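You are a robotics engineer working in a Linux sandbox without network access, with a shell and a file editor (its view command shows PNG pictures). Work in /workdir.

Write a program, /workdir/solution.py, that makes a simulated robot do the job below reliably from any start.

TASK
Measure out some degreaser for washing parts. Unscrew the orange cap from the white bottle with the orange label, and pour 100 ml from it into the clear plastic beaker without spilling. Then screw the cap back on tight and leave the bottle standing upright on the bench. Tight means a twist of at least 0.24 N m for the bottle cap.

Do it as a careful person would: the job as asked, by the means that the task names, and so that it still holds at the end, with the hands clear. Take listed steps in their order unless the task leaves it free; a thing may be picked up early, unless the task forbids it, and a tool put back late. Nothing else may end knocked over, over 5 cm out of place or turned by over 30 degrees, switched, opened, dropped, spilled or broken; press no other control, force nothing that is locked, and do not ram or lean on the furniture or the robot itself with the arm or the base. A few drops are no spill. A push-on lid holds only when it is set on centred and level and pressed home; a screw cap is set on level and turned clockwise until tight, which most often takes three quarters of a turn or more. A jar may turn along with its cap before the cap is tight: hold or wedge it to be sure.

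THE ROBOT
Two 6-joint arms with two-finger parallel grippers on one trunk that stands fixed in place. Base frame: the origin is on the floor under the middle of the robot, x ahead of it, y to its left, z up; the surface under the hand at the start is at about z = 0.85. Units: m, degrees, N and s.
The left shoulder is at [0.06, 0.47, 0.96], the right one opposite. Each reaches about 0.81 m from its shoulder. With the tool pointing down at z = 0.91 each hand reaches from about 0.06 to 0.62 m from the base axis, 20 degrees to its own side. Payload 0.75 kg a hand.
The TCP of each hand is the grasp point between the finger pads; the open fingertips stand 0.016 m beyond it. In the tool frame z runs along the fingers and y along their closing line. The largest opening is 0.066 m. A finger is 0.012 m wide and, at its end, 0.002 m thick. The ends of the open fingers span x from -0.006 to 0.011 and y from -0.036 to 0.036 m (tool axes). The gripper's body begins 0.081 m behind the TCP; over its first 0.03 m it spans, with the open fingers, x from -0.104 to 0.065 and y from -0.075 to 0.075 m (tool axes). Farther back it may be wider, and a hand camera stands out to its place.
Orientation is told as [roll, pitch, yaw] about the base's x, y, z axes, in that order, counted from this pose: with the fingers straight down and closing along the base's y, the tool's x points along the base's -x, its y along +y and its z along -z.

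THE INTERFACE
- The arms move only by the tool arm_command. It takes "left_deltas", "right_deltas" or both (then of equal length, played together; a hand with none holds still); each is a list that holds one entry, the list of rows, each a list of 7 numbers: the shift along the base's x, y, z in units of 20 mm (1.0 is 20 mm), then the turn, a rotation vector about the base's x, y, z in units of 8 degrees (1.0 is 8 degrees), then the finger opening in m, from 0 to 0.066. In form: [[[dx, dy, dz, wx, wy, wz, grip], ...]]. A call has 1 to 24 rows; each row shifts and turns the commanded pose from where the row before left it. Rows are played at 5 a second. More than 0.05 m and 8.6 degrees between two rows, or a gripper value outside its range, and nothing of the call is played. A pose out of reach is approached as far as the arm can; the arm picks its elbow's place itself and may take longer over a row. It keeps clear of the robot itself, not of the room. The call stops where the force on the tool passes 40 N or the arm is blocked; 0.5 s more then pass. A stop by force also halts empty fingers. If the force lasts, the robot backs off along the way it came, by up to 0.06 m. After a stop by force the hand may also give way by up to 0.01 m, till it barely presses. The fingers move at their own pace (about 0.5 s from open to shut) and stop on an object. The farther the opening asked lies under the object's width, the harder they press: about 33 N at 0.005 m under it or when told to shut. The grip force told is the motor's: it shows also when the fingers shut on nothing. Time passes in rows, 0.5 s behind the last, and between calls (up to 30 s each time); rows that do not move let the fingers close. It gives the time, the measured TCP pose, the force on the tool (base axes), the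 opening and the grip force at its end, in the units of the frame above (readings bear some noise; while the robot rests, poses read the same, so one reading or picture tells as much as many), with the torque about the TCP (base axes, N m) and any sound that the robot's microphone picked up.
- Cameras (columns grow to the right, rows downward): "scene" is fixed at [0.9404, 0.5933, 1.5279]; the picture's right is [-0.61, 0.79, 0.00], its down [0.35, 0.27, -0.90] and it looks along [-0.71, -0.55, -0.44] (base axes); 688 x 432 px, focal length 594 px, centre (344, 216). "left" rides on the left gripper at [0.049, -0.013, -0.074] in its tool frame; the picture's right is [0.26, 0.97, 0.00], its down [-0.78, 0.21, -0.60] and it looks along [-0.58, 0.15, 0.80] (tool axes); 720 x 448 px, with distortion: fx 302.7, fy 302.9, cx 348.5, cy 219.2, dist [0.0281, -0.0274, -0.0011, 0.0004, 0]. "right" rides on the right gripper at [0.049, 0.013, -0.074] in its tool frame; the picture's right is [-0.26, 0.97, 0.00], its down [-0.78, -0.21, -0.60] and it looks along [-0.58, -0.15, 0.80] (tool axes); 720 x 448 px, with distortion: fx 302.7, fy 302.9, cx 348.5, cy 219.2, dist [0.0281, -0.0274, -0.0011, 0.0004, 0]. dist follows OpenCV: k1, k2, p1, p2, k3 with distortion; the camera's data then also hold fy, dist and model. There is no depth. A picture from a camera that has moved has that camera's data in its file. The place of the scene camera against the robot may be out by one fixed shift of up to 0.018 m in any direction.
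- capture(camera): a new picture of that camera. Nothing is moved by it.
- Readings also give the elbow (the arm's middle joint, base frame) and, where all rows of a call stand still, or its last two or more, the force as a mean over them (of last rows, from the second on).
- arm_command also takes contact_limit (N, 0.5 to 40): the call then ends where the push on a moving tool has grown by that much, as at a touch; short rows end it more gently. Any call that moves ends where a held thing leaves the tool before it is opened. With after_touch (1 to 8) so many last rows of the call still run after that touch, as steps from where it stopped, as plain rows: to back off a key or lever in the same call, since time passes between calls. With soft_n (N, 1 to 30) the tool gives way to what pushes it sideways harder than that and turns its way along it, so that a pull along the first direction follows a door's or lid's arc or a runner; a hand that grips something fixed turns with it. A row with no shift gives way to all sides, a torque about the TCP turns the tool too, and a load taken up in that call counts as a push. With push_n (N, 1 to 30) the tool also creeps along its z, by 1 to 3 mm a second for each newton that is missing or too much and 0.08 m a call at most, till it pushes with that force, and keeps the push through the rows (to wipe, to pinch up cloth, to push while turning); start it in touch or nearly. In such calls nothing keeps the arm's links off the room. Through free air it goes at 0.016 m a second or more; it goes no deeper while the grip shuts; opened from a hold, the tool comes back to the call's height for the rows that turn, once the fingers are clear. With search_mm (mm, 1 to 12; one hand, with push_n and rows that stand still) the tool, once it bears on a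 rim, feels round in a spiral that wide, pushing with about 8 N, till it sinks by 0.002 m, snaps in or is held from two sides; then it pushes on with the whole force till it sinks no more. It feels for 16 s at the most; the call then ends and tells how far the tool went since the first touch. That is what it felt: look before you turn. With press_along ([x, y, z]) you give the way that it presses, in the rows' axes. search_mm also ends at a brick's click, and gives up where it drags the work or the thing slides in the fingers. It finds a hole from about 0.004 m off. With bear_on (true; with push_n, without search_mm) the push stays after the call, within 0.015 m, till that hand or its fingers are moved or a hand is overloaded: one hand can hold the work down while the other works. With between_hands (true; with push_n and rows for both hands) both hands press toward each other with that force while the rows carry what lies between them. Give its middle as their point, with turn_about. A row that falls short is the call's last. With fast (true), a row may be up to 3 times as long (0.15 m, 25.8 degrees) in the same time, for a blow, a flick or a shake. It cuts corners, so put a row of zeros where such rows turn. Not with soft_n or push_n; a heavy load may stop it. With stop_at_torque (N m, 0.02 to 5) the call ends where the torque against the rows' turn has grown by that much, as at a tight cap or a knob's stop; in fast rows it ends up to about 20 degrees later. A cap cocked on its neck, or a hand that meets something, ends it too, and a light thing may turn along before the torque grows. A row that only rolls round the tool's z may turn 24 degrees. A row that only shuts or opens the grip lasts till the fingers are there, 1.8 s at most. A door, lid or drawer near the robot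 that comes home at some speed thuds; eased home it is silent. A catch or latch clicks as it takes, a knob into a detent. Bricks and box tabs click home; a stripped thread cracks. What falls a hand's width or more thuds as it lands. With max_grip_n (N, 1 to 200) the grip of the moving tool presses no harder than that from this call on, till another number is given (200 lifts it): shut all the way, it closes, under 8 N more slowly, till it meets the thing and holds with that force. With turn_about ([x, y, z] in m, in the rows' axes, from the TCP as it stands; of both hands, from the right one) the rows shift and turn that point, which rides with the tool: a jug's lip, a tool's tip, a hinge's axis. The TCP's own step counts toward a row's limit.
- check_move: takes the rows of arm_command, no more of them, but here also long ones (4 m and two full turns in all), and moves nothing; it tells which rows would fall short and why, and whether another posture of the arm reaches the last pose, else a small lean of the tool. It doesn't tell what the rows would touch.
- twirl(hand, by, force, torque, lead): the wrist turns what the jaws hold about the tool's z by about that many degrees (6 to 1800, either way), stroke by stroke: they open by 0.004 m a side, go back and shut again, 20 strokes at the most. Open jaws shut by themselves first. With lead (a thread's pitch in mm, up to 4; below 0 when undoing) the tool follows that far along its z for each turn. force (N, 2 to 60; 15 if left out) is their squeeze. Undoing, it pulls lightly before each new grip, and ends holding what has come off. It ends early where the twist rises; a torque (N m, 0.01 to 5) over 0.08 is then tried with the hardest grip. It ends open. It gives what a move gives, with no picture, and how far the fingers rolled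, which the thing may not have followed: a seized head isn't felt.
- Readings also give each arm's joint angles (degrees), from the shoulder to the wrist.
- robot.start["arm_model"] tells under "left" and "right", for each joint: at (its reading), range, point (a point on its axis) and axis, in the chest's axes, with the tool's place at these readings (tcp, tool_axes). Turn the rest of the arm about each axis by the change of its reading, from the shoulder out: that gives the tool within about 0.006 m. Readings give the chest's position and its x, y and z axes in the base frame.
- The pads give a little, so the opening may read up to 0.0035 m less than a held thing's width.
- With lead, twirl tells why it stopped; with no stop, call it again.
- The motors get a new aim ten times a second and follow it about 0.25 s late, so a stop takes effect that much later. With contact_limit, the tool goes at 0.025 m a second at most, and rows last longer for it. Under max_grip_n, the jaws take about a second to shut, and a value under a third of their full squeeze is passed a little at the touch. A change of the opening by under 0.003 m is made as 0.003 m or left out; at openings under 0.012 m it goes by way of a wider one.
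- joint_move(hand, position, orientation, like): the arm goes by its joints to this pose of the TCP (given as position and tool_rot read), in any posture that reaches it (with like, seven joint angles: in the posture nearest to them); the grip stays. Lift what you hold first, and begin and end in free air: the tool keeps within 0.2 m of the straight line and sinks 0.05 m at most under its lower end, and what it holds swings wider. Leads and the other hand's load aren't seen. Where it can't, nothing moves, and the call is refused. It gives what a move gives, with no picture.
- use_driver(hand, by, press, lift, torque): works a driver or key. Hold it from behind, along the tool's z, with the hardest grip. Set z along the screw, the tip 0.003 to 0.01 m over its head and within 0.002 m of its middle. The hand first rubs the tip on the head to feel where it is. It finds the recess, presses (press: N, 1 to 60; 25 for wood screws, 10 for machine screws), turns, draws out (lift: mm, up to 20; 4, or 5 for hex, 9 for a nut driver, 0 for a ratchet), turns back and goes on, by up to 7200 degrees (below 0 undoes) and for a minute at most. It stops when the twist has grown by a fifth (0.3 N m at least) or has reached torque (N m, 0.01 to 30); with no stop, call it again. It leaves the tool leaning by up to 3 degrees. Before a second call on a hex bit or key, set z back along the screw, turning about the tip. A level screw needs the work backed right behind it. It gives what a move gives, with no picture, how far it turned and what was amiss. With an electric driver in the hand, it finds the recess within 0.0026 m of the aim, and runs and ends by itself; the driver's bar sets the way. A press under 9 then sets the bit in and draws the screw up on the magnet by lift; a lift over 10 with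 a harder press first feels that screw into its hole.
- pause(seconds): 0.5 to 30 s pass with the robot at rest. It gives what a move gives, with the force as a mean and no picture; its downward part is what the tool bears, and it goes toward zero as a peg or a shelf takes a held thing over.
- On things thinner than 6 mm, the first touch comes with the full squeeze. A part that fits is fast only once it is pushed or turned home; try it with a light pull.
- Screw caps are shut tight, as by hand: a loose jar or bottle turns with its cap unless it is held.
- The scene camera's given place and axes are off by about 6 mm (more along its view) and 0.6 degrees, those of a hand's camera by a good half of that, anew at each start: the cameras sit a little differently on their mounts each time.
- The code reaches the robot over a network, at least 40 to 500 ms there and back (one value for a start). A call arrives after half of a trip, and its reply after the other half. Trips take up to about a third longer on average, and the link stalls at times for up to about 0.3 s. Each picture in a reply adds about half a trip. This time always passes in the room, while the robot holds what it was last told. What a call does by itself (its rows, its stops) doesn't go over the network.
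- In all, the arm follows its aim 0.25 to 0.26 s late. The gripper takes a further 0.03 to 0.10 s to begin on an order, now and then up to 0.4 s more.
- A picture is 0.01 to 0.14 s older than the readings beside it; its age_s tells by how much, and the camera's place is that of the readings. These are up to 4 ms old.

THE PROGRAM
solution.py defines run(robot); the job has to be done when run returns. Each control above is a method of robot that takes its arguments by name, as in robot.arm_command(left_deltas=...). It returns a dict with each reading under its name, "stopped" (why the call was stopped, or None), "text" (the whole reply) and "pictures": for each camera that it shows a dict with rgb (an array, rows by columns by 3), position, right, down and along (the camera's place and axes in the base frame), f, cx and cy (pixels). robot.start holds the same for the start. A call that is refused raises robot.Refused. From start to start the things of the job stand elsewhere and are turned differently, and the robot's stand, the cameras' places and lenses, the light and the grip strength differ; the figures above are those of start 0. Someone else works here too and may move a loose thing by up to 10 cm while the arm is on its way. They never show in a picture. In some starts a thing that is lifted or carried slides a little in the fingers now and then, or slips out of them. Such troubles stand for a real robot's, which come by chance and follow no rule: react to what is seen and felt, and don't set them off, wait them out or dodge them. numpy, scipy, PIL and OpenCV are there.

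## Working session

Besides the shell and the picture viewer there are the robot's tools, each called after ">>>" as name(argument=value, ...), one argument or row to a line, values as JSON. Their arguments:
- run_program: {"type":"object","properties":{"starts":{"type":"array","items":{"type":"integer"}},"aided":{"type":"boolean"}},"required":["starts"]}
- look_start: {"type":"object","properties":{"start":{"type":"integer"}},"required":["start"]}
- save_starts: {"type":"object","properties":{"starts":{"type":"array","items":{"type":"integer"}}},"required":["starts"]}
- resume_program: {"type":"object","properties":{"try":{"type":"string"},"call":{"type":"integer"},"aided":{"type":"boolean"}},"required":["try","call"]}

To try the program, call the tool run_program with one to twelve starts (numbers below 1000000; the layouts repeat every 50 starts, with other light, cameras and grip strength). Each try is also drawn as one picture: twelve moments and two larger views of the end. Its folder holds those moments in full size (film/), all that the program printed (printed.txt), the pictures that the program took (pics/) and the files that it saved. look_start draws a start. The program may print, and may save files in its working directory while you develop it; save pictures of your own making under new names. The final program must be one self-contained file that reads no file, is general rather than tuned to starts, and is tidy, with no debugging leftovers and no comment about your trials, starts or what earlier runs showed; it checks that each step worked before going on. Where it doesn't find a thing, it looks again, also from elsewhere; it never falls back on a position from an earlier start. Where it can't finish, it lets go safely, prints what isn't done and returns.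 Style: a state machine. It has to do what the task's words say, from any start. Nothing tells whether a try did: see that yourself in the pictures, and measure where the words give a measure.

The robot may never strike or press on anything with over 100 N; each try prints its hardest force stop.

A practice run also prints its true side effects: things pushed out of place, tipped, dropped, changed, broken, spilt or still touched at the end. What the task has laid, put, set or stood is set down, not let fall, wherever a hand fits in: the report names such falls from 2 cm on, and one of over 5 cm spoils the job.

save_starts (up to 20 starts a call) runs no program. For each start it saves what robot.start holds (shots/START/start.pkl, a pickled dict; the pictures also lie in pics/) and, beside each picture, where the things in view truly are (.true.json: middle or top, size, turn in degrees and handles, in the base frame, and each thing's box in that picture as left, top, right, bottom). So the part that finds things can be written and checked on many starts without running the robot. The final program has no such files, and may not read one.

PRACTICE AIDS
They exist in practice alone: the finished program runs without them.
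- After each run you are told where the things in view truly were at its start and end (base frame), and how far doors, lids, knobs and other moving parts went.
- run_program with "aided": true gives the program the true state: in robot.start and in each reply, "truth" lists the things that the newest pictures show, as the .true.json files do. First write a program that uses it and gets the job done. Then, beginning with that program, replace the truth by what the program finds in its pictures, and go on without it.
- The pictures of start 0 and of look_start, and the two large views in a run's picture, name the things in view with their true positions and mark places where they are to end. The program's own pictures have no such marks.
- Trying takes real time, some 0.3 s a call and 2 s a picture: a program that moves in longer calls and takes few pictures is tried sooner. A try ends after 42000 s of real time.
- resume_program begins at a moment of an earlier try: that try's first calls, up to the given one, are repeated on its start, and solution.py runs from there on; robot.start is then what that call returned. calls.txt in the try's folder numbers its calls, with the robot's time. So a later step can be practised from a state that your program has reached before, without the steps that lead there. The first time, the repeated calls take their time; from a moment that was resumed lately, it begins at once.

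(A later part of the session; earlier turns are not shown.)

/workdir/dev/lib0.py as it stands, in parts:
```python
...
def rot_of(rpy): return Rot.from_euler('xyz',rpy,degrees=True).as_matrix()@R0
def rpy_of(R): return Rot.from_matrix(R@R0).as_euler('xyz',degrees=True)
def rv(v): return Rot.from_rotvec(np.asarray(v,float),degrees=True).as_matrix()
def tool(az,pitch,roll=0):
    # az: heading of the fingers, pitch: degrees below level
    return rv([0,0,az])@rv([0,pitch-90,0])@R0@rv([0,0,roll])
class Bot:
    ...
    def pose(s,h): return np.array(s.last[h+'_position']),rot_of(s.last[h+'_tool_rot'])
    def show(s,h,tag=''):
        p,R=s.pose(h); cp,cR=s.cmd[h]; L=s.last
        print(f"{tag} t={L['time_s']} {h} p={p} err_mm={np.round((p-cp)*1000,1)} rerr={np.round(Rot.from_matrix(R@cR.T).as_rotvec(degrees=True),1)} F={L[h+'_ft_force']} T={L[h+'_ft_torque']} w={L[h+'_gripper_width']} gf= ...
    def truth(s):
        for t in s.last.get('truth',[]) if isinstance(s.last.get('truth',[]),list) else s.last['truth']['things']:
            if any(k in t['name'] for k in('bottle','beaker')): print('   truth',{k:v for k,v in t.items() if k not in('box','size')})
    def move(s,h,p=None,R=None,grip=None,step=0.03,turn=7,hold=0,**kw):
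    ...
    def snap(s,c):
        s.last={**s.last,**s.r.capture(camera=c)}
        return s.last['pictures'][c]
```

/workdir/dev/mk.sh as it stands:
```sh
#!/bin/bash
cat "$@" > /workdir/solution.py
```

```bash
cd /workdir && ls runs/003_start3 runs/003_start3/*/ | head -120 | tr '\n' ' '; cut -c1-260 runs/003_start3/printed.txt | grep -v '^left\|^right_\|^chest' | head -40; cat runs/003_start3/calls.txt | cut -c1-200 | tail -8
```

```text
runs/003_start3: calls.txt film film.png pics printed.txt solution.py  runs/003_start3/film/: 00_0s.png 01_5s.png 02_5s.png 03_11s.png 04_16s.png 05_17s.png 06_17s.png 07_22s.png 08_22s.png 09_24s.png 10_24s.png 11_25s.png  runs/003_start3/pics/: 000_left.json 000_left.png 000_right.json 000_right.png 000_scene.json 000_scene.png 020_scene.json 020_scene.png 025_scene.json 025_scene.png 026_right.json 026_right.png 028_scene.json 028_scene.png 029_right.json 029_right.png dict_keys(['stopped', 'text', 'time_s', 'left_position', 'left_tool_rot', 'left_ft_force', 'left_ft_torque', 'left_gripper_width', 'left_grip_force', 'left_joint angles', 'left_elbow', 'right_position', 'right_tool_rot', 'right_ft_force', 'right_ft_torque', 'r
[{'name': 'degreaser bottle', 'centre': [0.497, 0.041, 0.944], 'size': [0.068, 0.068, 0.188], 'yaw': -64.0, 'tilt': 0, 'foot_top_z': [0.85, 1.038]}, {'name': 'wash beaker', 'centre': [0.523, -0.265, 0.895], 'size': [0.086, 0.086, 0.09], 'yaw': -128.0, 'tilt': 
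start t=0.0 right p=[ 0.3044 -0.1816  1.1477] err_mm=[0. 0. 0.] rerr=[0. 0. 0.] F=[0.2, 0.3, -1.0] T=[0.08, -0.04, 0.0] w=0.066 gf=0.0 q=[49.8, 7.1, 0.0, 64.0, -0.1, 109.4, 49.7] stop=None
zero t=0.9 right p=[ 0.3044 -0.1816  1.1477] err_mm=[0. 0. 0.] rerr=[-0.   0.1 -0. ] F=[-2.1, -2.8, -4.7] T=[0.13, -0.31, -0.04] w=0.066 gf=0.1 q=[49.8, 7.1, 0.0, 64.0, -0.1, 109.5, 49.7] stop=None
zero t=1.8 right p=[ 0.3044 -0.1816  1.1478] err_mm=[0.  0.  0.1] rerr=[-0.   0.1 -0. ] F=[-3.7, -1.2, -4.0] T=[0.14, -0.28, -0.04] w=0.066 gf=0.0 q=[49.8, 7.1, 0.0, 64.0, -0.1, 109.5, 49.7] stop=None
time_s: 1.8
right joints allow a turn about the tool's z of: [120.0, -220.0]
dict_keys(['stopped', 'text', 'time_s', 'left_position', 'left_tool_rot', 'left_ft_force', 'left_mean force', 'left_ft_torque', 'left_gripper_width', 'left_grip_force', 'left_joint angles', 'left_elbow', 'right_position', 'right_tool_rot', 'right_ft_force', 'r
[0.05, 0, 0] t=3.0 right p=[ 0.3524 -0.1834  1.1486] err_mm=[-2.  -1.8  0.9] rerr=[ 0.3 -0.1 -0. ] F=[-14.9, -13.8, -15.0] T=[0.17, -0.25, -0.06] w=0.066 gf=0.1 q=[44.4, 14.4, 0.0, 53.5, 0.0, 112.4, 44.4] stop=None
[0, 0, 0] t=4.1 right p=[ 0.3091 -0.1801  1.1398] err_mm=[ 4.7  1.5 -7.9] rerr=[-0.9  0.9  0. ] F=[13.6, 15.7, 11.8] T=[-0.24, 0.15, 0.04] w=0.066 gf=0.0 q=[49.4, 8.4, 0.0, 63.9, -0.1, 109.5, 49.4] stop=None
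[0, 0, 0.05] t=5.3 right p=[ 0.3039 -0.1838  1.1996] err_mm=[-0.5 -2.2  1.9] rerr=[ 0.3 -0.2 -0.1] F=[-11.9, -14.3, -17.0] T=[0.12, -0.19, -0.01] w=0.066 gf=0.0 q=[49.6, 12.3, 0.0, 45.7, -0.1, 122.2, 49.6] stop=None
[0, 0, 0] t=6.4 right p=[ 0.3089 -0.1783  1.1411] err_mm=[ 4.5  3.3 -6.6] rerr=[-1.   0.9  0. ] F=[13.1, 16.7, 11.2] T=[-0.27, 0.11, -0.04] w=0.066 gf=0.0 q=[49.6, 8.8, 0.0, 63.1, -0.1, 110.0, 49.6] stop=None
[0, 0, -0.05] t=7.5 right p=[ 0.3068 -0.1808  1.0918] err_mm=[ 2.4  0.8 -5.9] rerr=[-1.   0.9 -0.1] F=[12.5, 14.1, 8.2] T=[-0.24, 0.13, -0.02] w=0.066 gf=0.1 q=[49.5, 5.8, 0.0, 76.8, 0.0, 99.4, 49.5] stop=None
[0, 0, 0] t=8.7 right p=[ 0.3034 -0.1847  1.1484] err_mm=[-1.  -3.1  0.7] rerr=[ 0.3 -0.1 -0. ] F=[-10.7, -11.9, -13.4] T=[0.16, -0.19, 0.01] w=0.066 gf=0.1 q=[49.6, 6.2, 0.0, 65.1, -0.1, 109.0, 49.5] stop=None
[0, 0.002, 0] t=9.6 right p=[ 0.3046 -0.1832  1.1502] err_mm=[ 0.2 -3.6  2.5] rerr=[ 0.3 -0.1 -0. ] F=[-11.3, -13.8, -14.3] T=[0.25, -0.23, 0.03] w=0.066 gf=0.0 q=[49.6, 6.8, 0.0, 64.0, -0.1, 109.5, 49.5] stop=None
[0, 0.004, 0] t=10.6 right p=[ 0.3042 -0.1805  1.1498] err_mm=[-0.2 -2.9  2.1] rerr=[ 0.3 -0.1 -0.1] F=[-10.5, -13.5, -14.6] T=[0.25, -0.26, 0.02] w=0.066 gf=0.1 q=[49.9, 7.2, 0.0, 63.5, -0.1, 109.6, 49.9] stop=None
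[0, 0.006, 0] t=11.5 right p=[ 0.3043 -0.1788  1.1493] err_mm=[-0.1 -3.2  1.6] rerr=[ 0.3 -0.1 -0.1] F=[-10.6, -13.9, -14.9] T=[0.26, -0.24, 0.0] w=0.066 gf=0.1 q=[50.0, 7.5, 0.0, 63.2, -0.1, 109.6, 50.0] stop=None
[0, 0.008, 0] t=12.5 right p=[ 0.3042 -0.1769  1.1496] err_mm=[-0.2 -3.3  1.9] rerr=[ 0.3 -0.1 -0. ] F=[-10.0, -12.4, -12.3] T=[0.05, -0.11, 0.04] w=0.066 gf=0.1 q=[50.2, 7.8, 0.0, 62.6, 0.0, 109.8, 50.2] stop=None
[0, 0.006, 0] t=13.4 right p=[ 0.3042 -0.1767  1.1496] err_mm=[-0.2 -1.1  1.9] rerr=[ 0.3 -0.1 -0. ] F=[-6.3, -5.9, -5.3] T=[0.09, -0.1, 0.02] w=0.066 gf=0.1 q=[50.2, 7.8, 0.0, 62.6, 0.0, 109.8, 50.2] stop=None
[0, 0.004, 0] t=14.4 right p=[ 0.3042 -0.1767  1.1496] err_mm=[-0.2  0.9  1.9] rerr=[ 0.3 -0.1 -0. ] F=[-0.7, -0.8, 0.7] T=[0.18, -0.19, -0.04] w=0.066 gf=0.1 q=[50.2, 7.8, 0.0, 62.6, 0.0, 109.8, 50.2] stop=None
[0, 0.002, 0] t=15.3 right p=[ 0.3042 -0.1777  1.1471] err_mm=[-0.2  1.9 -0.6] rerr=[-0.1  0.2  0. ] F=[6.4, 9.8, 10.9] T=[-0.25, 0.23, -0.01] w=0.066 gf=0.1 q=[50.2, 7.8, 0.0, 63.2, 0.0, 109.8, 50.1] stop=None
[0, 0, 0] t=16.3 right p=[ 0.3051 -0.1787  1.1457] err_mm=[ 0.7  2.9 -2. ] rerr=[-0.3  0.4  0. ] F=[8.1, 10.3, 10.8] T=[-0.27, 0.17, -0.03] w=0.066 gf=0.1 q=[50.0, 7.8, 0.0, 63.5, 0.0, 109.7, 49.9] stop=None
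taken dict_keys(['stopped', 'text', 'taken', 'truth', 'pictures'])
time_s: 18.4
right hand would fall short: row 1 (row 1: joint 5 at its end (1 is at the shoulder); short by 0.198 m and 0.0 degrees; no clear posture reaches the last pose from here) dict_keys(['stopped', 'text', 'right hand would fall short', 'truth', 'pictures'])
above t=22.1 right p=[ 0.4252 -0.0398  1.1074] err_mm=[-6.8 -4.8  7.4] rerr=[-1.2  2.9 -0.8] F=[-2.9, 2.5, 5.1] T=[-0.22, 0.2, -0.23] w=0.066 gf=0.1 q=[50.0, 5.2, 0.0, 101.2, -32.3, 1.7, 34.0] stop=None
   truth {'name': 'degreaser bottle', 'centre': [0.497, 0.041, 0.944], 'yaw': -64.0, 'tilt': 0, 'foot_top_z': [0.85, 1.038]}
   truth {'name': 'wash beaker', 'centre': [0.523, -0.265, 0.895], 'yaw': -128.0, 'tilt': 0, 'foot_top_z': [0.85, 0.94]}
   truth {'name': 'bottle cap', 'centre': [0.497, 0.041, 1.033], 'yaw': -64.0, 'tilt': 0, 'foot_top_z': [1.025, 1.041]}
pre t=23.9 right p=[ 0.4256 -0.0396  1.1048] err_mm=[-6.4 -4.6 94.8] rerr=[-1.2  2.9 -0.7] F=[-2.8, 2.9, 4.6] T=[-0.22, 0.22, -0.21] w=0.066 gf=0.0 q=[49.9, 5.4, 0.0, 101.5, -33.6, 1.3, 35.2] stop=None
   truth {'name': 'degreaser bottle', 'centre': [0.497, 0.041, 0.944], 'yaw': -64.0, 'tilt': 0, 'foot_top_z': [0.85, 1.038]}
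   truth {'name': 'wash beaker', 'centre': [0.523, -0.265, 0.895], 'yaw': -128.0, 'tilt': 0, 'foot_top_z': [0.85, 0.94]}
   truth {'name': 'bottle cap', 'centre': [0.497, 0.041, 1.033], 'yaw': -64.0, 'tilt': 0, 'foot_top_z': [1.025, 1.041]}
18 18.4 s pause
19 18.6 s check_move
20 22.1 s arm_command
21 22.3 s capture
22 22.7 s capture
23 23.9 s arm_command
24 24.2 s capture
25 24.6 s capture
```

```bash
cd /workdir && cat >> dev/lib0.py <<'E'
STD=('time_s','left_','right_','chest')
def extra(L): 
    e=[l for l in L['text'].split('\n') if not l.startswith(STD)]
    if e: print('   TEXT:',' | '.join(e))
E
cat > dev/e1.py <<'E'
def run(robot):
    b=Bot(robot)
    print(robot.start.keys())
    b.show('right','start')
    p,R=b.cmd['right']
    print(robot.check_move(right_deltas=[[[0,0,-1.5,0,0,0,0.066]]*3])['text'])
    b.move('right',p+[0,0,-.09]); b.show('right','pre'); extra(b.last)
    b.move('right',p+[0,0,-.09],step=0.005); b.show('right','pre'); extra(b.last)
E
dev/mk.sh dev/lib0.py dev/e1.py; grep -n "allow" runs/003_start3/printed.txt | head -3
```

```text
25:right joints allow a turn about the tool's z of: [120.0, -220.0]
28:dict_keys(['stopped', 'text', 'time_s', 'left_position', 'left_tool_rot', 'left_ft_force', 'left_mean force', 'left_ft_torque', 'left_gripper_width', 'left_grip_force', 'left_joint angles', 'left_elbow', 'right_position', 'right_tool_rot', 'right_ft_force', 'right_mean force', 'right_ft_torque', 'right_gripper_width', 'right_grip_force', 'right_joint angles', 'right_elbow', "right joints allow a turn about the tool's z of", 'chest position', 'chest axes', 'truth', 'pictures']) dict_keys([])
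```

>>> resume_program(
  try="003_start3",
  call=20,
  aided=true,
)

```text
start 3: the program ran to its end; ended at 25 s after 3 calls; force stops 0; side effects: none; picture: runs/004_start3/film.png
truly, at the start (base frame, m): degreaser bottle middle [0.497, 0.041, 0.944], turned -64.0 degrees; wash beaker middle [0.523, -0.265, 0.895], turned -128.0 degrees; bottle cap middle [0.497, 0.041, 1.033], turned -64.0 degrees; handlebar display middle [0.483, 0.9, 0.865], turned -90.0 degrees
truly, at the end (base frame, m): degreaser bottle middle [0.497, 0.041, 0.944], turned -64.0 degrees; wash beaker middle [0.523, -0.265, 0.895], turned -128.0 degrees; bottle cap middle [0.497, 0.041, 1.033], turned -64.0 degrees; left brake handle middle [0.733, -0.013, 0.862], turned to -0.0 degrees (shut 0.0, open 22.0); yellow harness brake connector middle [0.649, 0.189, 0.865], turned -60.0 degrees; right brake handle middle [0.713, 0.105, 0.862], turned to -0.0 degrees (shut 0.0, open 22.0); green harness display connector middle [0.67, 0.201, 0.876], turned -59.0 degrees; left brake lever middle [0.752, 0.052, 0.865], turned -90.0 degrees; brake lever lead middle [0.749, 0.058, 0.855]; lock ring middle [0.65, -0.33, 0.9], turned -90.0 degrees; yellow-ringed harness brake connector middle [0.657, 0.228, 0.864], turned -121.0 degrees; harness main connector middle [0.694, 0.187, 0.856], turned 56.0 degrees; wiring harness middle [0.645, 0.239, 0.857], turned 163.0 degrees; left brake plug middle [0.768, 0.076, 0.854], turned 26.0 degrees; harness cable middle [0.69, 0.218, 0.859]; handlebar display middle [0.483, 0.9, 0.865], turned -90.0 degrees
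truly, parts that move: left brake handle turns from 0 (shut) to 22 (open) degrees: -0 at the start, -0 to -0 on the way, -0 at the end; right brake handle turns from 0 (shut) to 22 (open) degrees: -0 at the start, -0 to -0 on the way, -0 at the end
dict_keys(['stopped', 'text', 'time_s', 'left_position', 'left_tool_rot', 'left_ft_force', 'left_ft_torque', 'left_gripper_width', 'left_grip_force', 'left_joint angles', 'left_elbow', 'right_position', 'right_tool_rot', 'right_ft_force', 'right_ft_torque', 'right_gripper_width', 'right_grip_force', 'right_joint angles', 'right_elbow', 'right hand out of reach, approached as far as the arm can', "right joints allow a turn about the tool's z of", 'chest position', 'chest axes', 'truth', 'pictures', 'arm_model'])
start t=22.1 right p=[ 0.4252 -0.0397  1.1075] err_mm=[0. 0. 0.] rerr=[0. 0. 0.] F=[-1.4, 1.7, 4.6] T=[-0.2, 0.19, -0.21] w=0.066 gf=0.2 q=[50.0, 5.2, 0.0, 101.2, -32.3, 1.7, 34.0] stop=None
right hand would fall short: row 1, 2, 3 (row 1: the arm can't take that pose from this posture; short by 0.028 m and 0.0 degrees; another posture of the arm reaches the last pose)
pre t=23.7 right p=[ 0.4262 -0.0398  1.0985] err_mm=[ 1.  -0.1 81. ] rerr=[-0.2  0.3  0.3] F=[-3.3, 4.1, 4.6] T=[-0.32, 0.05, -0.2] w=0.066 gf=0.2 q=[49.7, 5.8, 0.0, 101.9, -34.6, 0.7, 36.2] stop=None
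   TEXT: right hand out of reach, approached as far as the arm can: row 1 (row 1: the arm can't take that pose from this posture; short by 0.023 m and 1.0 degrees) | right joints allow a turn about the tool's z of: [340.0, -350.0]
pre t=24.7 right p=[ 0.4262 -0.0399  1.098 ] err_mm=[ 1.  -0.2 80.5] rerr=[-0.3  0.4  0.3] F=[-2.7, 2.3, 4.7] T=[-0.32, 0.1, -0.19] w=0.066 gf=0.1 q=[49.7, 5.8, 0.0, 102.0, -34.6, 0.6, 36.2] stop=None
   TEXT: right joints allow a turn about the tool's z of: [340.0, -350.0]
```

View /workdir/runs/003_start3/pics/029_right.png

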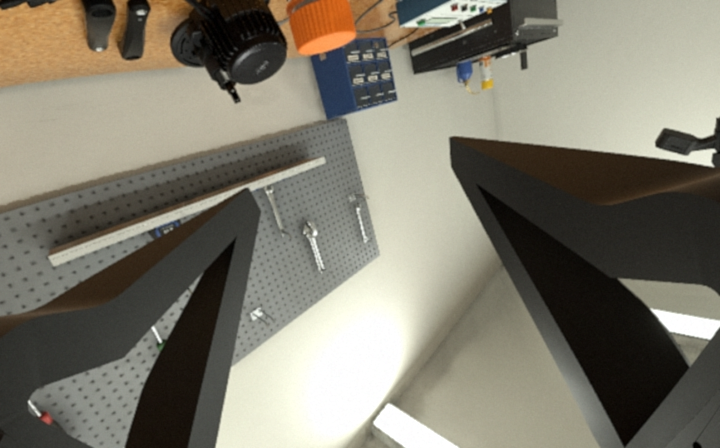

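```bash
cd /workdir && cat >> dev/lib0.py <<'E'
L1,L2,L3,OFF=0.3059,0.300,0.200,11.31
def ik(h,p,R,flip=1):
    """joint readings for a pose; flip = sign of the wrist bend"""
    sg=1 if h=='right' else -1
    w=np.array(p)-L3*R[:,2]-[0.06,-0.47*sg,0.96]
    a=math.degrees(math.atan2(w[1],w[0])); r=math.hypot(w[0],w[1]); d=math.hypot(r,w[2])
    if d>L1+L2: return None
    e=math.degrees(math.acos((d*d-L1*L1-L2*L2)/(2*L1*L2)))
    up=math.degrees(math.atan2(r,w[2]))-math.degrees(math.atan2(L2*math.sin(math.radians(e)),L1+L2*math.cos(math.radians(e))))
    F=rv([0,0,a])@rv([0,up+e,0])
    q4,q5,q6=Rot.from_matrix(F.T@R).as_euler('ZYZ',degrees=True)
    if flip<0: q4,q5,q6=q4+180,-q5,q6+180
    wr=lambda x:(x+180)%360-180
    return [sg*a,up-OFF,0,e+OFF,sg*wr(q4),q5,sg*wr(q6)]
def jmove(b,h,p,R,flip=1):
    q=ik(h,p,R,flip)
    b.last=b.r.joint_move(hand=h,position=[float(x) for x in p],orientation=[float(x) for x in rpy_of(R)],like=[float(x) for x in q])
    b.cmd[h]=(np.array(p,float),R); extra(b.last); print('  planned q',np.round(q,1))
def things(L): return {t['name']:t for t in L['truth']}
E
cat > dev/t.py <<'E'
exec(open('dev/lib0.py').read())
print(np.round(ik('right',[0.2817,-0.2154,1.1477],rot_of([-0.4,0.2,0])),1),[49.0,-1.5,0.0,74.8,-0.1,107.1,48.9])
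print(np.round(ik('left',[0.3007,0.4703,1.1585],rot_of([0,.3,0])),1),[-0.1,-19.3,0.0,90.8,0.1,108.8,-0.2])
d=pickle.load(open('shots/2/start.pkl','rb'))
print(np.round(ik('left',d['left_position'],rot_of(d['left_tool_rot'])),1),d['left_joint angles'])
az=math.degrees(math.atan2(.511,.437))
print(np.round(ik('right',[0.4252,-0.0398,1.1074],rv([-1.2,2.9,-.8])@tool(az,15)),1))
print(d['arm_model']['left']['axis'])
E
python3 dev/t.py
cat > dev/e1.py <<'E'
def run(robot):
    b=Bot(robot)
    T=things(robot.start)
    B=np.array(T['degreaser bottle']['centre'])
    az=math.degrees(math.atan2(B[1]+.47,B[0]-.06)); u=np.array([math.cos(math.radians(az)),math.sin(math.radians(az)),0])
    R=tool(az,3)
    jmove(b,'right',[*(B-0.10*u)[:2],1.07],R,-1); b.show('right','above')
    b.move('right',[*(B-0.10*u)[:2],1.01]); b.show('right','pre'); extra(b.last)
    b.snap('scene'); b.snap('right')
    b.move('right',[*(B-0.04*u)[:2],1.01]); b.show('right','pre'); extra(b.last)
    b.snap('right')
    b.move('right',[*(B-0.0*u)[:2],1.01],step=0.01); b.show('right','at'); extra(b.last)
    b.snap('scene'); b.snap('right'); b.truth()
E
dev/mk.sh dev/lib0.py dev/e1.py
```

```text
[ 49.   -1.6   0.   74.9  -0.1 107.1  49. ] [49.0, -1.5, 0.0, 74.8, -0.1, 107.1, 48.9]
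[ -0.1 -19.3   0.   90.7  -0.  108.9  -0.1] [-0.1, -19.3, 0.0, 90.8, 0.1, 108.8, -0.2]
[ 49.7   7.3   0.   64.   -0.1 109.5  49.7] [49.7, 7.3, 0.0, 64.0, 0.0, 109.4, 49.6]
[ 50.    5.1   0.  101.4 -32.2   1.6  33.9]
[[0.0, 0.0, -1.0], [0.7626, 0.6468, 0.0], [0.0, 0.0, 0.0], [0.7626, 0.6468, 0.0], [-0.6127, 0.7224, -0.3206], [0.7626, 0.6469, 0.0001], [0.008, -0.0096, 0.9999]]
```

>>> run_program(
  starts=[14],
  aided=true,
)

```text
start 14: the program ran to its end; ended at 9 s after 9 calls; force stops 0; side effects: none; picture: runs/005_start14/film.png
truly, at the start (base frame, m): degreaser bottle middle [0.461, 0.126, 0.944], turned -108.0 degrees; wash beaker middle [0.499, -0.142, 0.895], turned -118.0 degrees; bottle cap middle [0.461, 0.126, 1.033], turned -108.0 degrees; yellow harness brake connector middle [0.599, 0.189, 0.865], turned -60.0 degrees; blue-ringed harness throttle connector middle [0.609, 0.203, 0.868], turned -80.0 degrees; green harness display connector middle [0.62, 0.201, 0.876], turned -59.0 degrees; yellow-ringed harness brake connector middle [0.607, 0.228, 0.864], turned -121.0 degrees; wiring harness middle [0.595, 0.239, 0.857], turned 163.0 degrees; harness branch middle [0.629, 0.249, 0.869]; harness branch middle [0.632, 0.244, 0.865]; harness branch middle [0.633, 0.247, 0.858]; harness cable middle [0.64, 0.219, 0.859]
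truly, at the end (base frame, m): degreaser bottle middle [0.461, 0.126, 0.944], turned -108.0 degrees; wash beaker middle [0.499, -0.142, 0.895], turned -118.0 degrees; bottle cap middle [0.461, 0.126, 1.033], turned -108.0 degrees; yellow harness brake connector middle [0.599, 0.189, 0.865], turned -60.0 degrees; blue-ringed harness throttle connector middle [0.609, 0.203, 0.868], turned -80.0 degrees; green harness display connector middle [0.62, 0.201, 0.876], turned -59.0 degrees; yellow-ringed harness brake connector middle [0.607, 0.228, 0.864], turned -121.0 degrees; wiring harness middle [0.595, 0.239, 0.857], turned 163.0 degrees; harness main connector middle [0.644, 0.188, 0.856], turned 56.0 degrees; right brake handle middle [0.663, 0.106, 0.862], turned to -0.0 degrees (shut 0.0, open 22.0); harness cable middle [0.64, 0.219, 0.859]; harness branch middle [0.629, 0.249, 0.869]; harness branch middle [0.632, 0.244, 0.865]; harness branch middle [0.633, 0.247, 0.858]; brake lever lead middle [0.699, 0.058, 0.855]; left brake lever middle [0.702, 0.052, 0.865], turned -90.0 degrees
truly, parts that move: right brake handle turns from 0 (shut) to 22 (open) degrees: -0 at the start, -0 to -0 on the way, -0 at the end; left brake handle turns from 0 (shut) to 22 (open) degrees: -0 at the start, -0 to -0 on the way, -0 at the end
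  planned q [ 56.1  19.1   0.   99.4   0.  -25.5   0. ]
above t=3.6 right p=[0.406  0.046  1.0503] err_mm=[  0.8   3.  -19.7] rerr=[-1.8  1.2  0. ] F=[7.1, 9.0, -0.1] T=[-0.38, 0.15, 0.09] w=0.066 gf=0.1 q=[56.2, 20.9, 0.0, 99.2, 0.2, -24.9, -0.2] stop=None
pre t=4.7 right p=[0.4054 0.0431 1.0059] err_mm=[ 0.2  0.1 -4.1] rerr=[-0.6  0.4 -0.3] F=[1.7, 2.4, 6.1] T=[-0.26, 0.21, -0.04] w=0.066 gf=0.1 q=[56.1, 25.7, 0.0, 102.6, 0.5, -34.4, -0.4] stop=None
   TEXT: right joints allow a turn about the tool's z of: [170.0, -170.0]
pre t=6.7 right p=[0.4367 0.0897 0.9993] err_mm=[ -2.   -3.1 -10.7] rerr=[-0.9  0.7 -0.2] F=[-8.6, -13.3, 1.9] T=[0.27, -0.2, 0.05] w=0.066 gf=0.1 q=[56.1, 34.9, 0.0, 86.9, 0.5, -27.7, -0.5] stop=None
   TEXT: right joints allow a turn about the tool's z of: [170.0, -170.0]
at t=8.6 right p=[0.4599 0.1241 0.999 ] err_mm=[ -1.1  -1.9 -11. ] rerr=[-1.   0.7 -0.2] F=[-10.2, -16.5, 1.3] T=[0.27, -0.24, 0.03] w=0.066 gf=0.0 q=[56.1, 42.3, 0.0, 73.1, 0.8, -21.1, -0.8] stop=None
   TEXT: right joints allow a turn about the tool's z of: [170.0, -170.0]
   truth {'name': 'degreaser bottle', 'centre': [0.461, 0.126, 0.944], 'yaw': -108.0, 'tilt': 0, 'foot_top_z': [0.85, 1.038]}
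   truth {'name': 'wash beaker', 'centre': [0.499, -0.142, 0.895], 'yaw': -118.0, 'tilt': 0, 'foot_top_z': [0.85, 0.94]}
   truth {'name': 'bottle cap', 'centre': [0.461, 0.126, 1.033], 'yaw': -108.0, 'tilt': 0, 'foot_top_z': [1.025, 1.041]}
```

```bash
cd /workdir && cat > dev/mont.py <<'E'
import sys,glob
from PIL import Image, ImageDraw
# mont.py out cols scale files...
out,cols,sc=sys.argv[1],int(sys.argv[2]),float(sys.argv[3]); fs=sys.argv[4:]
w,h=int(720*sc),int(448*sc)
M=Image.new('RGB',(w*cols,h*((len(fs)+cols-1)//cols)))
for i,f in enumerate(fs):
    im=Image.open(f).convert('RGB'); im=im.resize((int(im.width*sc),int(im.height*sc)),Image.LANCZOS)
    ImageDraw.Draw(im).text((4,4),'/'.join(f.split('/')[-3::2]),fill=(0,255,0))
    M.paste(im,((i%cols)*w,(i//cols)*h))
M.save(out)
E
ls runs/005_start14/pics/*.png; python3 dev/mont.py dev/v.png 2 1 $(ls runs/005_start14/pics/*.png | tail -4)
```

```text
runs/005_start14/pics/000_left.png
runs/005_start14/pics/000_right.png
runs/005_start14/pics/000_scene.png
runs/005_start14/pics/003_scene.png
runs/005_start14/pics/004_right.png
runs/005_start14/pics/006_right.png
runs/005_start14/pics/008_scene.png
runs/005_start14/pics/009_right.png
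```

View /workdir/dev/v.png

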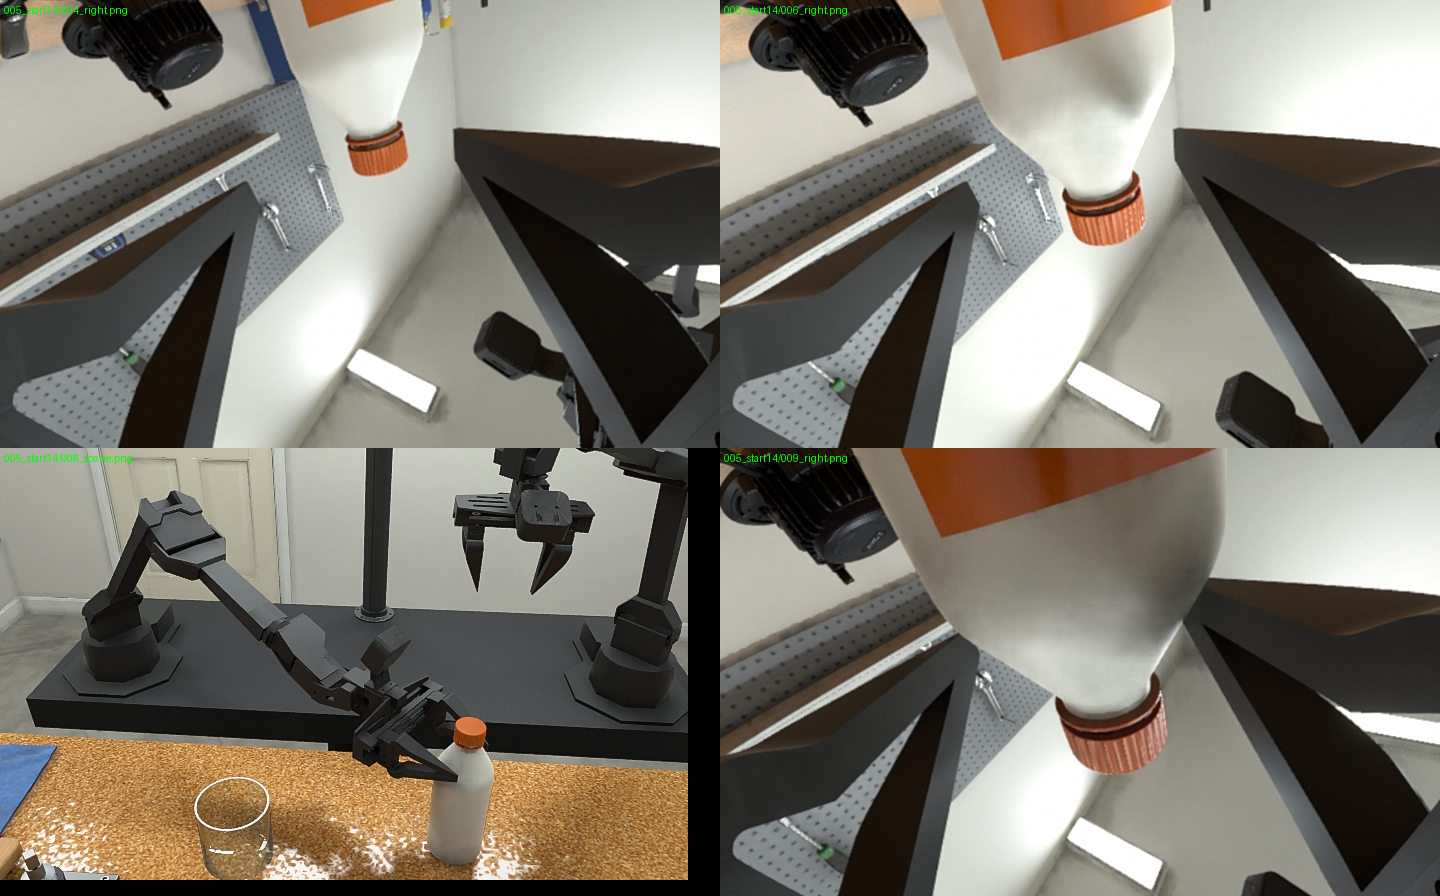

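```bash
cd /workdir && cat > dev/e1.py <<'E'
def run(robot):
    b=Bot(robot)
    p,R=b.cmd['right']
    for i in range(1,11):
        b.move('right',p+[0,0,-.005*i],step=0.005); b.show('right',f'down{i}'); extra(b.last)
        if i%2==0:
            b.snap('right'); t=things(b.last)['degreaser bottle']; print('   ',t['centre'],t['tilt'],t['yaw'])
    b.snap('scene')
    b.move('right',grip=0.0,hold=3); b.show('right','shut'); extra(b.last)
    b.snap('right'); b.truth()
    b.move('right',p+[0,0,.03],step=0.01); b.show('right','lift'); extra(b.last)
    b.snap('right'); b.snap('scene'); b.truth()
E
dev/mk.sh dev/lib0.py dev/e1.py; cat runs/005_start14/calls.txt
```

```text
1 3.6 s joint_move
2 4.7 s arm_command
3 4.9 s capture
4 5.4 s capture
5 6.7 s arm_command
6 6.9 s capture
7 8.6 s arm_command
8 8.8 s capture
9 9.1 s capture
```

>>> resume_program(
  try="005_start14",
  call=7,
  aided=true,
)

```text
start 14: the program ran to its end; ended at 25 s after 21 calls; force stops 0; side effects: degreaser is still touched; picture: runs/006_start14/film.png
truly, at the start (base frame, m): degreaser bottle middle [0.461, 0.126, 0.944], turned -108.0 degrees; wash beaker middle [0.499, -0.142, 0.895], turned -118.0 degrees; bottle cap middle [0.461, 0.126, 1.033], turned -108.0 degrees; yellow harness brake connector middle [0.599, 0.189, 0.865], turned -60.0 degrees; blue-ringed harness throttle connector middle [0.609, 0.203, 0.868], turned -80.0 degrees; green harness display connector middle [0.62, 0.201, 0.876], turned -59.0 degrees; yellow-ringed harness brake connector middle [0.607, 0.228, 0.864], turned -121.0 degrees; wiring harness middle [0.595, 0.239, 0.857], turned 163.0 degrees; harness branch middle [0.629, 0.249, 0.869]; harness branch middle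 [0.632, 0.244, 0.865]; harness branch middle [0.633, 0.247, 0.858]; harness cable middle [0.64, 0.219, 0.859]
truly, at the end (base frame, m): degreaser bottle middle [0.466, 0.124, 0.972], turned -109.0 degrees; wash beaker middle [0.499, -0.142, 0.895], turned -118.0 degrees; bottle cap middle [0.468, 0.127, 1.061], turned -109.0 degrees; yellow harness brake connector middle [0.599, 0.189, 0.865], turned -60.0 degrees; blue-ringed harness throttle connector middle [0.609, 0.203, 0.868], turned -80.0 degrees; green harness display connector middle [0.62, 0.201, 0.876], turned -59.0 degrees; yellow-ringed harness brake connector middle [0.607, 0.228, 0.864], turned -121.0 degrees; wiring harness middle [0.595, 0.239, 0.857], turned 163.0 degrees; right brake handle middle [0.663, 0.106, 0.862], turned to -0.0 degrees (shut 0.0, open 22.0); harness cable middle [0.64, 0.219, 0.859]; harness branch middle [0.629, 0.249, 0.869]; harness branch middle [0.632, 0.244, 0.865]; harness branch middle [0.633, 0.247, 0.858]; brake lever lead middle [0.699, 0.058, 0.855]; left brake lever middle [0.702, 0.052, 0.865], turned -90.0 degrees; right brake lever middle [0.725, 0.13, 0.865], turned -90.0 degrees
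truly, parts that move: right brake handle turns from 0 (shut) to 22 (open) degrees: -0 at the start, -0 to -0 on the way, -0 at the end; left brake handle turns from 0 (shut) to 22 (open) degrees: -0 at the start, -0 to -0 on the way, -0 at the end
, -170.0]
    [0.462, 0.125, 0.944] 0 -108.0
down7 t=16.2 right p=[0.457  0.1288 0.9715] err_mm=[-3.1  4.5  7.5] rerr=[ 0.6 -0.3  0.6] F=[-1.2, 1.4, 5.7] T=[-0.31, 0.32, -0.06] w=0.066 gf=0.2 q=[56.4, 45.5, 0.0, 73.2, 0.0, -25.2, 0.1] stop=None
   TEXT: right joints allow a turn about the tool's z of: [170.0, -170.0]
down8 t=17.2 right p=[0.4569 0.1282 0.9663] err_mm=[-3.2  3.9  7.3] rerr=[ 0.6 -0.4  0.5] F=[0.7, 4.6, 6.1] T=[-0.29, 0.22, 0.01] w=0.066 gf=0.0 q=[56.4, 46.0, 0.0, 73.3, -0.1, -25.8, 0.1] stop=None
   TEXT: right joints allow a turn about the tool's z of: [170.0, -170.0]
    [0.463, 0.125, 0.944] 0 -108.0
down9 t=18.5 right p=[0.457  0.1283 0.9591] err_mm=[-3.1  4.   5.1] rerr=[ 0.3 -0.3  0.5] F=[-3.9, -3.6, 5.3] T=[-0.33, 0.27, 0.03] w=0.066 gf=0.1 q=[56.4, 46.6, 0.0, 73.4, -0.1, -26.2, 0.1] stop=None
   TEXT: right joints allow a turn about the tool's z of: [170.0, -170.0]
down10 t=19.4 right p=[0.4572 0.1281 0.9536] err_mm=[-2.9  3.8  4.6] rerr=[ 0.3 -0.2  0.6] F=[-3.4, -3.2, 6.8] T=[-0.29, 0.25, 0.02] w=0.066 gf=0.0 q=[56.4, 47.2, 0.0, 73.4, -0.1, -26.8, 0.1] stop=None
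   TEXT: right joints allow a turn about the tool's z of: [170.0, -170.0]
    [0.463, 0.125, 0.944] 0 -109.0
shut t=21.9 right p=[0.4575 0.1282 0.9529] err_mm=[-2.6  3.9  3.9] rerr=[ 0.3 -0.3  0.3] F=[-1.1, 0.2, 4.8] T=[-0.25, 0.1, 0.05] w=0.0637 gf=32.7 q=[56.5, 47.3, 0.0, 73.4, 0.6, -26.8, -0.6] stop=None
   TEXT: right joints allow a turn about the tool's z of: [170.0, -170.0]
   truth {'name': 'degreaser bottle', 'centre': [0.463, 0.125, 0.944], 'yaw': -109.0, 'tilt': 0, 'foot_top_z': [0.85, 1.038]}
   truth {'name': 'wash beaker', 'centre': [0.499, -0.142, 0.895], 'yaw': -118.0, 'tilt': 0, 'foot_top_z': [0.85, 0.94]}
   truth {'name': 'bottle cap', 'centre': [0.463, 0.125, 1.034], 'yaw': -109.0, 'tilt': 0, 'foot_top_z': [1.025, 1.042]}
lift t=24.6 right p=[0.4604 0.128  0.9802] err_mm=[  0.3   3.7 -48.8] rerr=[-3.3  2.2  0.4] F=[0.8, 1.7, -13.9] T=[0.33, -0.2, 0.0] w=0.0637 gf=33.0 q=[56.1, 43.6, 0.0, 71.4, -0.6, -16.8, 0.6] stop=None
   TEXT: right joints allow a turn about the tool's z of: [170.0, -170.0]
   truth {'name': 'degreaser bottle', 'centre': [0.466, 0.124, 0.972], 'yaw': -109.0, 'tilt': 2, 'foot_top_z': [0.876, 1.067]}
   truth {'name': 'wash beaker', 'centre': [0.499, -0.142, 0.895], 'yaw': -118.0, 'tilt': 0, 'foot_top_z': [0.85, 0.94]}
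   truth {'name': 'bottle cap', 'centre': [0.468, 0.127, 1.061], 'yaw': -109.0, 'tilt': 2, 'foot_top_z': [1.052, 1.07]}
```

```bash
cd /workdir && grep -v TEXT runs/006_start14/printed.txt | head -10 | cut -c1-220;  python3 dev/mont.py dev/v.png 2 1 $(ls runs/006_start14/pics/*.png | tail -4)
```

```text
down1 t=9.5 right p=[0.4602 0.1249 0.9957] err_mm=[0.1 0.6 1.7] rerr=[-0.1  0.1 -0. ] F=[-6.9, -8.8, 4.6] T=[-0.32, 0.26, 0.03] w=0.066 gf=0.0 q=[56.1, 42.7, 0.0, 72.9, 0.8, -21.3, -0.7] stop=None
down2 t=10.4 right p=[0.4599 0.1256 0.9941] err_mm=[-0.2  1.3  5.1] rerr=[ 0.3 -0.1 -0. ] F=[-6.2, -8.8, 6.0] T=[-0.25, 0.23, 0.04] w=0.066 gf=0.0 q=[56.2, 43.0, 0.0, 72.8, 0.8, -22.0, -0.7] stop=None
    [0.461, 0.126, 0.944] 0 -108.0
down3 t=11.8 right p=[0.4593 0.1265 0.992 ] err_mm=[-0.8  2.2  8. ] rerr=[ 0.6 -0.3 -0. ] F=[-2.5, -2.5, 6.6] T=[-0.32, 0.19, 0.06] w=0.066 gf=0.1 q=[56.3, 43.4, 0.0, 72.8, 0.8, -22.8, -0.6] stop=None
down4 t=12.7 right p=[0.4586 0.1273 0.9893] err_mm=[-1.5  3.  10.3] rerr=[ 1.  -0.4  0.2] F=[-1.8, -1.5, 8.0] T=[-0.24, 0.23, 0.02] w=0.066 gf=0.2 q=[56.4, 43.8, 0.0, 72.9, 0.8, -23.4, -0.5] stop=None
    [0.461, 0.126, 0.944] 0 -108.0
down5 t=14.0 right p=[0.4573 0.1283 0.9865] err_mm=[-2.8  4.  12.5] rerr=[ 1.2 -0.6  0.4] F=[0.8, 3.5, 8.0] T=[-0.21, 0.35, -0.03] w=0.066 gf=0.1 q=[56.4, 44.2, 0.0, 72.9, 0.2, -24.2, 0.0] stop=None
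down6 t=14.9 right p=[0.4568 0.1287 0.9834] err_mm=[-3.3  4.4 14.4] rerr=[ 1.4 -0.6  0.6] F=[0.1, 2.8, 8.1] T=[-0.23, 0.35, -0.05] w=0.066 gf=0.1 q=[56.5, 44.6, 0.0, 73.1, 0.0, -24.9, 0.3] stop=None
    [0.462, 0.125, 0.944] 0 -108.0
down7 t=16.2 right p=[0.457  0.1288 0.9715] err_mm=[-3.1  4.5  7.5] rerr=[ 0.6 -0.3  0.6] F=[-1.2, 1.4, 5.7] T=[-0.31, 0.32, -0.06] w=0.066 gf=0.2 q=[56.4, 45.5, 0.0, 73.2, 0.0, -25.2, 0.1] stop=None
```

View /workdir/dev/v.png

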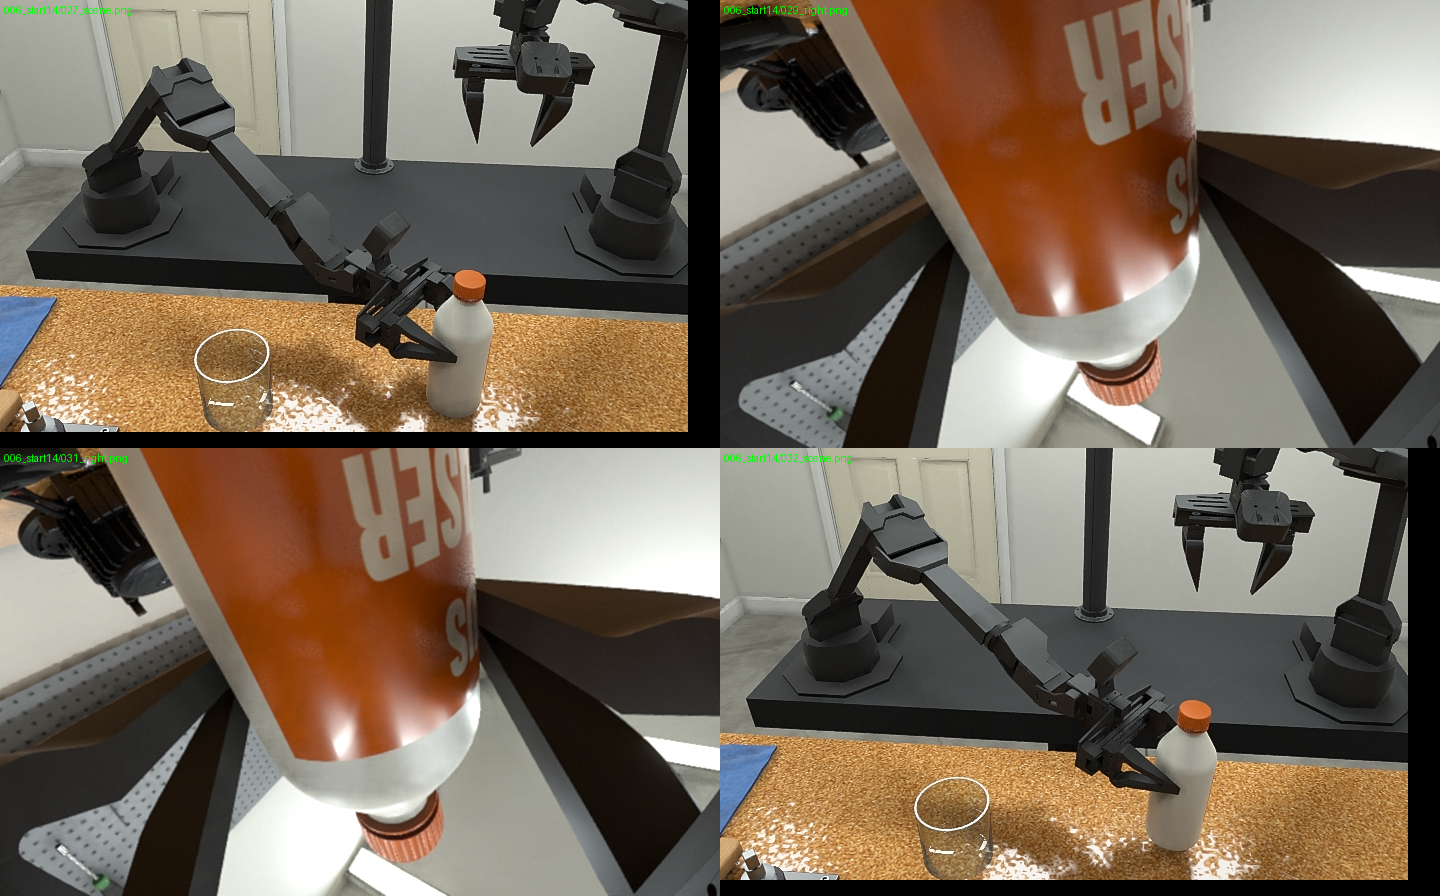

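```bash
cd /workdir && cat >> dev/lib0.py <<'E'
def goto(b,h,p,R,n=4,tol=0.0015,**kw):
    for i in range(n):
        mp,mR=b.pose(h)
        if np.linalg.norm(mp-p)<tol and np.linalg.norm(Rot.from_matrix(R@mR.T).as_rotvec(degrees=True))<0.5: break
        b.cmd[h]=(mp,mR); b.move(h,p,R,**kw)
        if b.last['stopped']: break
    b.cmd[h]=(np.array(p,float),R)
def extra(L): 
    e=[l for l in L['text'].split('\n') if not l.startswith(STD) and 'allow a turn' not in l]
    if e: print('   TEXT:',' | '.join(e))
def tb(b):
    T=things(b.last)
    print('   truth',[(n,T[n]['centre'],T[n]['tilt'],T[n]['yaw']) for n in ('degreaser bottle','bottle cap','wash beaker') if n in T]); return T
E
cat > dev/e1.py <<'E'
def run(robot):
    b=Bot(robot)
    W=np.array([0.38,0.14,0])
    az=math.degrees(math.atan2(W[1]+.47,W[0]-.06))
    R=tool(az,3)
    goto(b,'right',W+[0,0,0.975],R,step=0.01); b.show('right','W'); extra(b.last)
    b.snap('scene'); tb(b)
    p,R=b.cmd['right']
    for i in range(1,7):
        b.move('right',p-[0,0,0.01*i],step=0.005); b.show('right','dn')
    b.snap('scene'); T=tb(b)
    C=np.array(T['bottle cap']['centre'])
    RL=tool(-45,90)
    goto(b,'left',C+[0,0,0.08],RL); b.show('left','above'); extra(b.last)
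    b.snap('left'); b.snap('right')
    goto(b,'left',C+[0,0,0.035],RL); b.show('left','above'); extra(b.last)
    b.snap('left'); b.snap('right'); b.snap('scene')
E
dev/mk.sh dev/lib0.py dev/e1.py; tail -4 runs/006_start14/calls.txt
```

```text
25 22.1 s capture
26 24.6 s arm_command
27 24.9 s capture
28 25.2 s capture
```

>>> resume_program(
  try="006_start14",
  call=26,
  aided=true,
)

```text
start 14: the program ran to its end; ended at 47 s after 23 calls; force stops 0; side effects: degreaser is still touched; picture: runs/007_start14/film.png
truly, at the start (base frame, m): degreaser bottle middle [0.461, 0.126, 0.944], turned -108.0 degrees; wash beaker middle [0.499, -0.142, 0.895], turned -118.0 degrees; bottle cap middle [0.461, 0.126, 1.033], turned -108.0 degrees; yellow harness brake connector middle [0.599, 0.189, 0.865], turned -60.0 degrees; blue-ringed harness throttle connector middle [0.609, 0.203, 0.868], turned -80.0 degrees; green harness display connector middle [0.62, 0.201, 0.876], turned -59.0 degrees; yellow-ringed harness brake connector middle [0.607, 0.228, 0.864], turned -121.0 degrees; wiring harness middle [0.595, 0.239, 0.857], turned 163.0 degrees; harness branch middle [0.629, 0.249, 0.869]; harness branch middle [0.632, 0.244, 0.865]; harness branch middle [0.633, 0.247, 0.858]; harness cable middle [0.64, 0.219, 0.859]
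truly, at the end (base frame, m): degreaser bottle middle [0.388, 0.138, 0.946], turned -104.0 degrees; wash beaker middle [0.499, -0.142, 0.895], turned -118.0 degrees; bottle cap middle [0.385, 0.131, 1.035], turned -104.0 degrees; yellow harness brake connector middle [0.599, 0.189, 0.865], turned -60.0 degrees; blue-ringed harness throttle connector middle [0.609, 0.203, 0.868], turned -80.0 degrees; green harness display connector middle [0.62, 0.201, 0.876], turned -59.0 degrees; yellow-ringed harness brake connector middle [0.607, 0.228, 0.864], turned -121.0 degrees; wiring harness middle [0.595, 0.239, 0.857], turned 163.0 degrees; harness branch middle [0.629, 0.249, 0.869]; harness main connector middle [0.644, 0.188, 0.856], turned 56.0 degrees; harness branch middle [0.632, 0.244, 0.865]; harness cable middle [0.64, 0.219, 0.859]; harness branch middle [0.633, 0.247, 0.858]; harness branch middle [0.639, 0.24, 0.859]; right brake handle middle [0.663, 0.106, 0.862], turned to -0.0 degrees (shut 0.0, open 22.0); brake lever lead middle [0.699, 0.058, 0.855]
truly, parts that move: right brake handle turns from 0 (shut) to 22 (open) degrees: -0 at the start, -0 to -0 on the way, -0 at the end; left brake handle turns from 0 (shut) to 22 (open) degrees: -0 at the start, -0 to -0 on the way, -0 at the end
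W t=30.3 right p=[0.3788 0.1391 0.9839] err_mm=[-1.2 -0.9  8.9] rerr=[ 0.8 -0.3 -0. ] F=[-2.0, -3.7, -1.4] T=[-0.38, 0.13, 0.09] w=0.0637 gf=33.1 q=[62.4, 39.3, 0.0, 83.6, 0.1, -30.7, 0.0] stop=None
   truth [('degreaser bottle', [0.386, 0.137, 0.975], 4, -103.0), ('bottle cap', [0.383, 0.132, 1.065], 4, -103.0), ('wash beaker', [0.499, -0.142, 0.895], 0, -118.0)]
dn t=31.8 right p=[0.3797 0.1393 0.9801] err_mm=[-0.3 -0.7 15.1] rerr=[ 1.3 -0.5 -0.1] F=[0.1, -2.1, 1.8] T=[-0.42, 0.16, 0.04] w=0.0637 gf=33.0 q=[62.3, 40.0, 0.0, 83.6, 0.2, -31.9, 0.0] stop=None
dn t=32.9 right p=[0.3799 0.1395 0.9706] err_mm=[-0.1 -0.5 15.6] rerr=[ 1.3 -0.5 -0.1] F=[-0.8, -1.6, 2.3] T=[-0.41, 0.21, 0.03] w=0.0637 gf=32.8 q=[62.3, 41.1, 0.0, 83.6, 0.1, -33.1, 0.0] stop=None
dn t=34.0 right p=[0.3801 0.1392 0.9615] err_mm=[ 0.1 -0.8 16.5] rerr=[ 1.5 -0.6 -0.1] F=[1.0, 1.8, 3.0] T=[-0.44, 0.18, 0.09] w=0.0637 gf=32.9 q=[62.3, 42.2, 0.0, 83.7, 0.2, -34.4, -0.1] stop=None
dn t=35.1 right p=[0.3801 0.1392 0.9547] err_mm=[ 0.1 -0.8 19.7] rerr=[ 1.8 -0.8 -0.2] F=[-0.1, 0.7, 3.6] T=[-0.5, 0.23, 0.04] w=0.0637 gf=32.6 q=[62.3, 43.1, 0.0, 83.8, 0.2, -35.7, 0.0] stop=None
dn t=36.3 right p=[0.3802 0.1392 0.9546] err_mm=[ 0.2 -0.8 29.6] rerr=[ 2.7 -1.2 -0.2] F=[-5.3, -10.8, 8.9] T=[-0.57, 0.22, 0.11] w=0.0637 gf=32.6 q=[62.3, 43.5, 0.0, 83.8, 0.2, -37.2, 0.0] stop=None
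dn t=37.5 right p=[0.3804 0.1393 0.9544] err_mm=[ 0.4 -0.7 39.4] rerr=[ 3.7 -1.7 -0.1] F=[-4.7, -9.1, 10.8] T=[-0.43, 0.26, 0.01] w=0.0637 gf=32.9 q=[62.3, 44.1, 0.0, 83.7, 0.2, -38.7, 0.0] stop=None
   truth [('degreaser bottle', [0.387, 0.137, 0.946], 5, -104.0), ('bottle cap', [0.384, 0.13, 1.035], 5, -104.0), ('wash beaker', [0.499, -0.142, 0.895], 0, -118.0)]
above t=41.0 left p=[0.3853 0.1302 1.1157] err_mm=[1.3 0.2 0.7] rerr=[ 0.1  0.3 -0.2] F=[-18.2, 18.7, -16.9] T=[-0.29, -0.18, -0.01] w=0.066 gf=0.0 q=[46.2, 28.9, 0.0, 37.2, 0.1, 114.2, 1.0] stop=None
above t=45.8 left p=[0.3828 0.1315 1.073 ] err_mm=[-1.2  1.5  3. ] rerr=[ 0.1 -0.2 -0.2] F=[-6.0, 5.9, -10.3] T=[-0.16, -0.35, 0.06] w=0.066 gf=0.1 q=[46.5, 23.4, 0.0, 54.9, -0.2, 101.7, 1.2] stop=None
```

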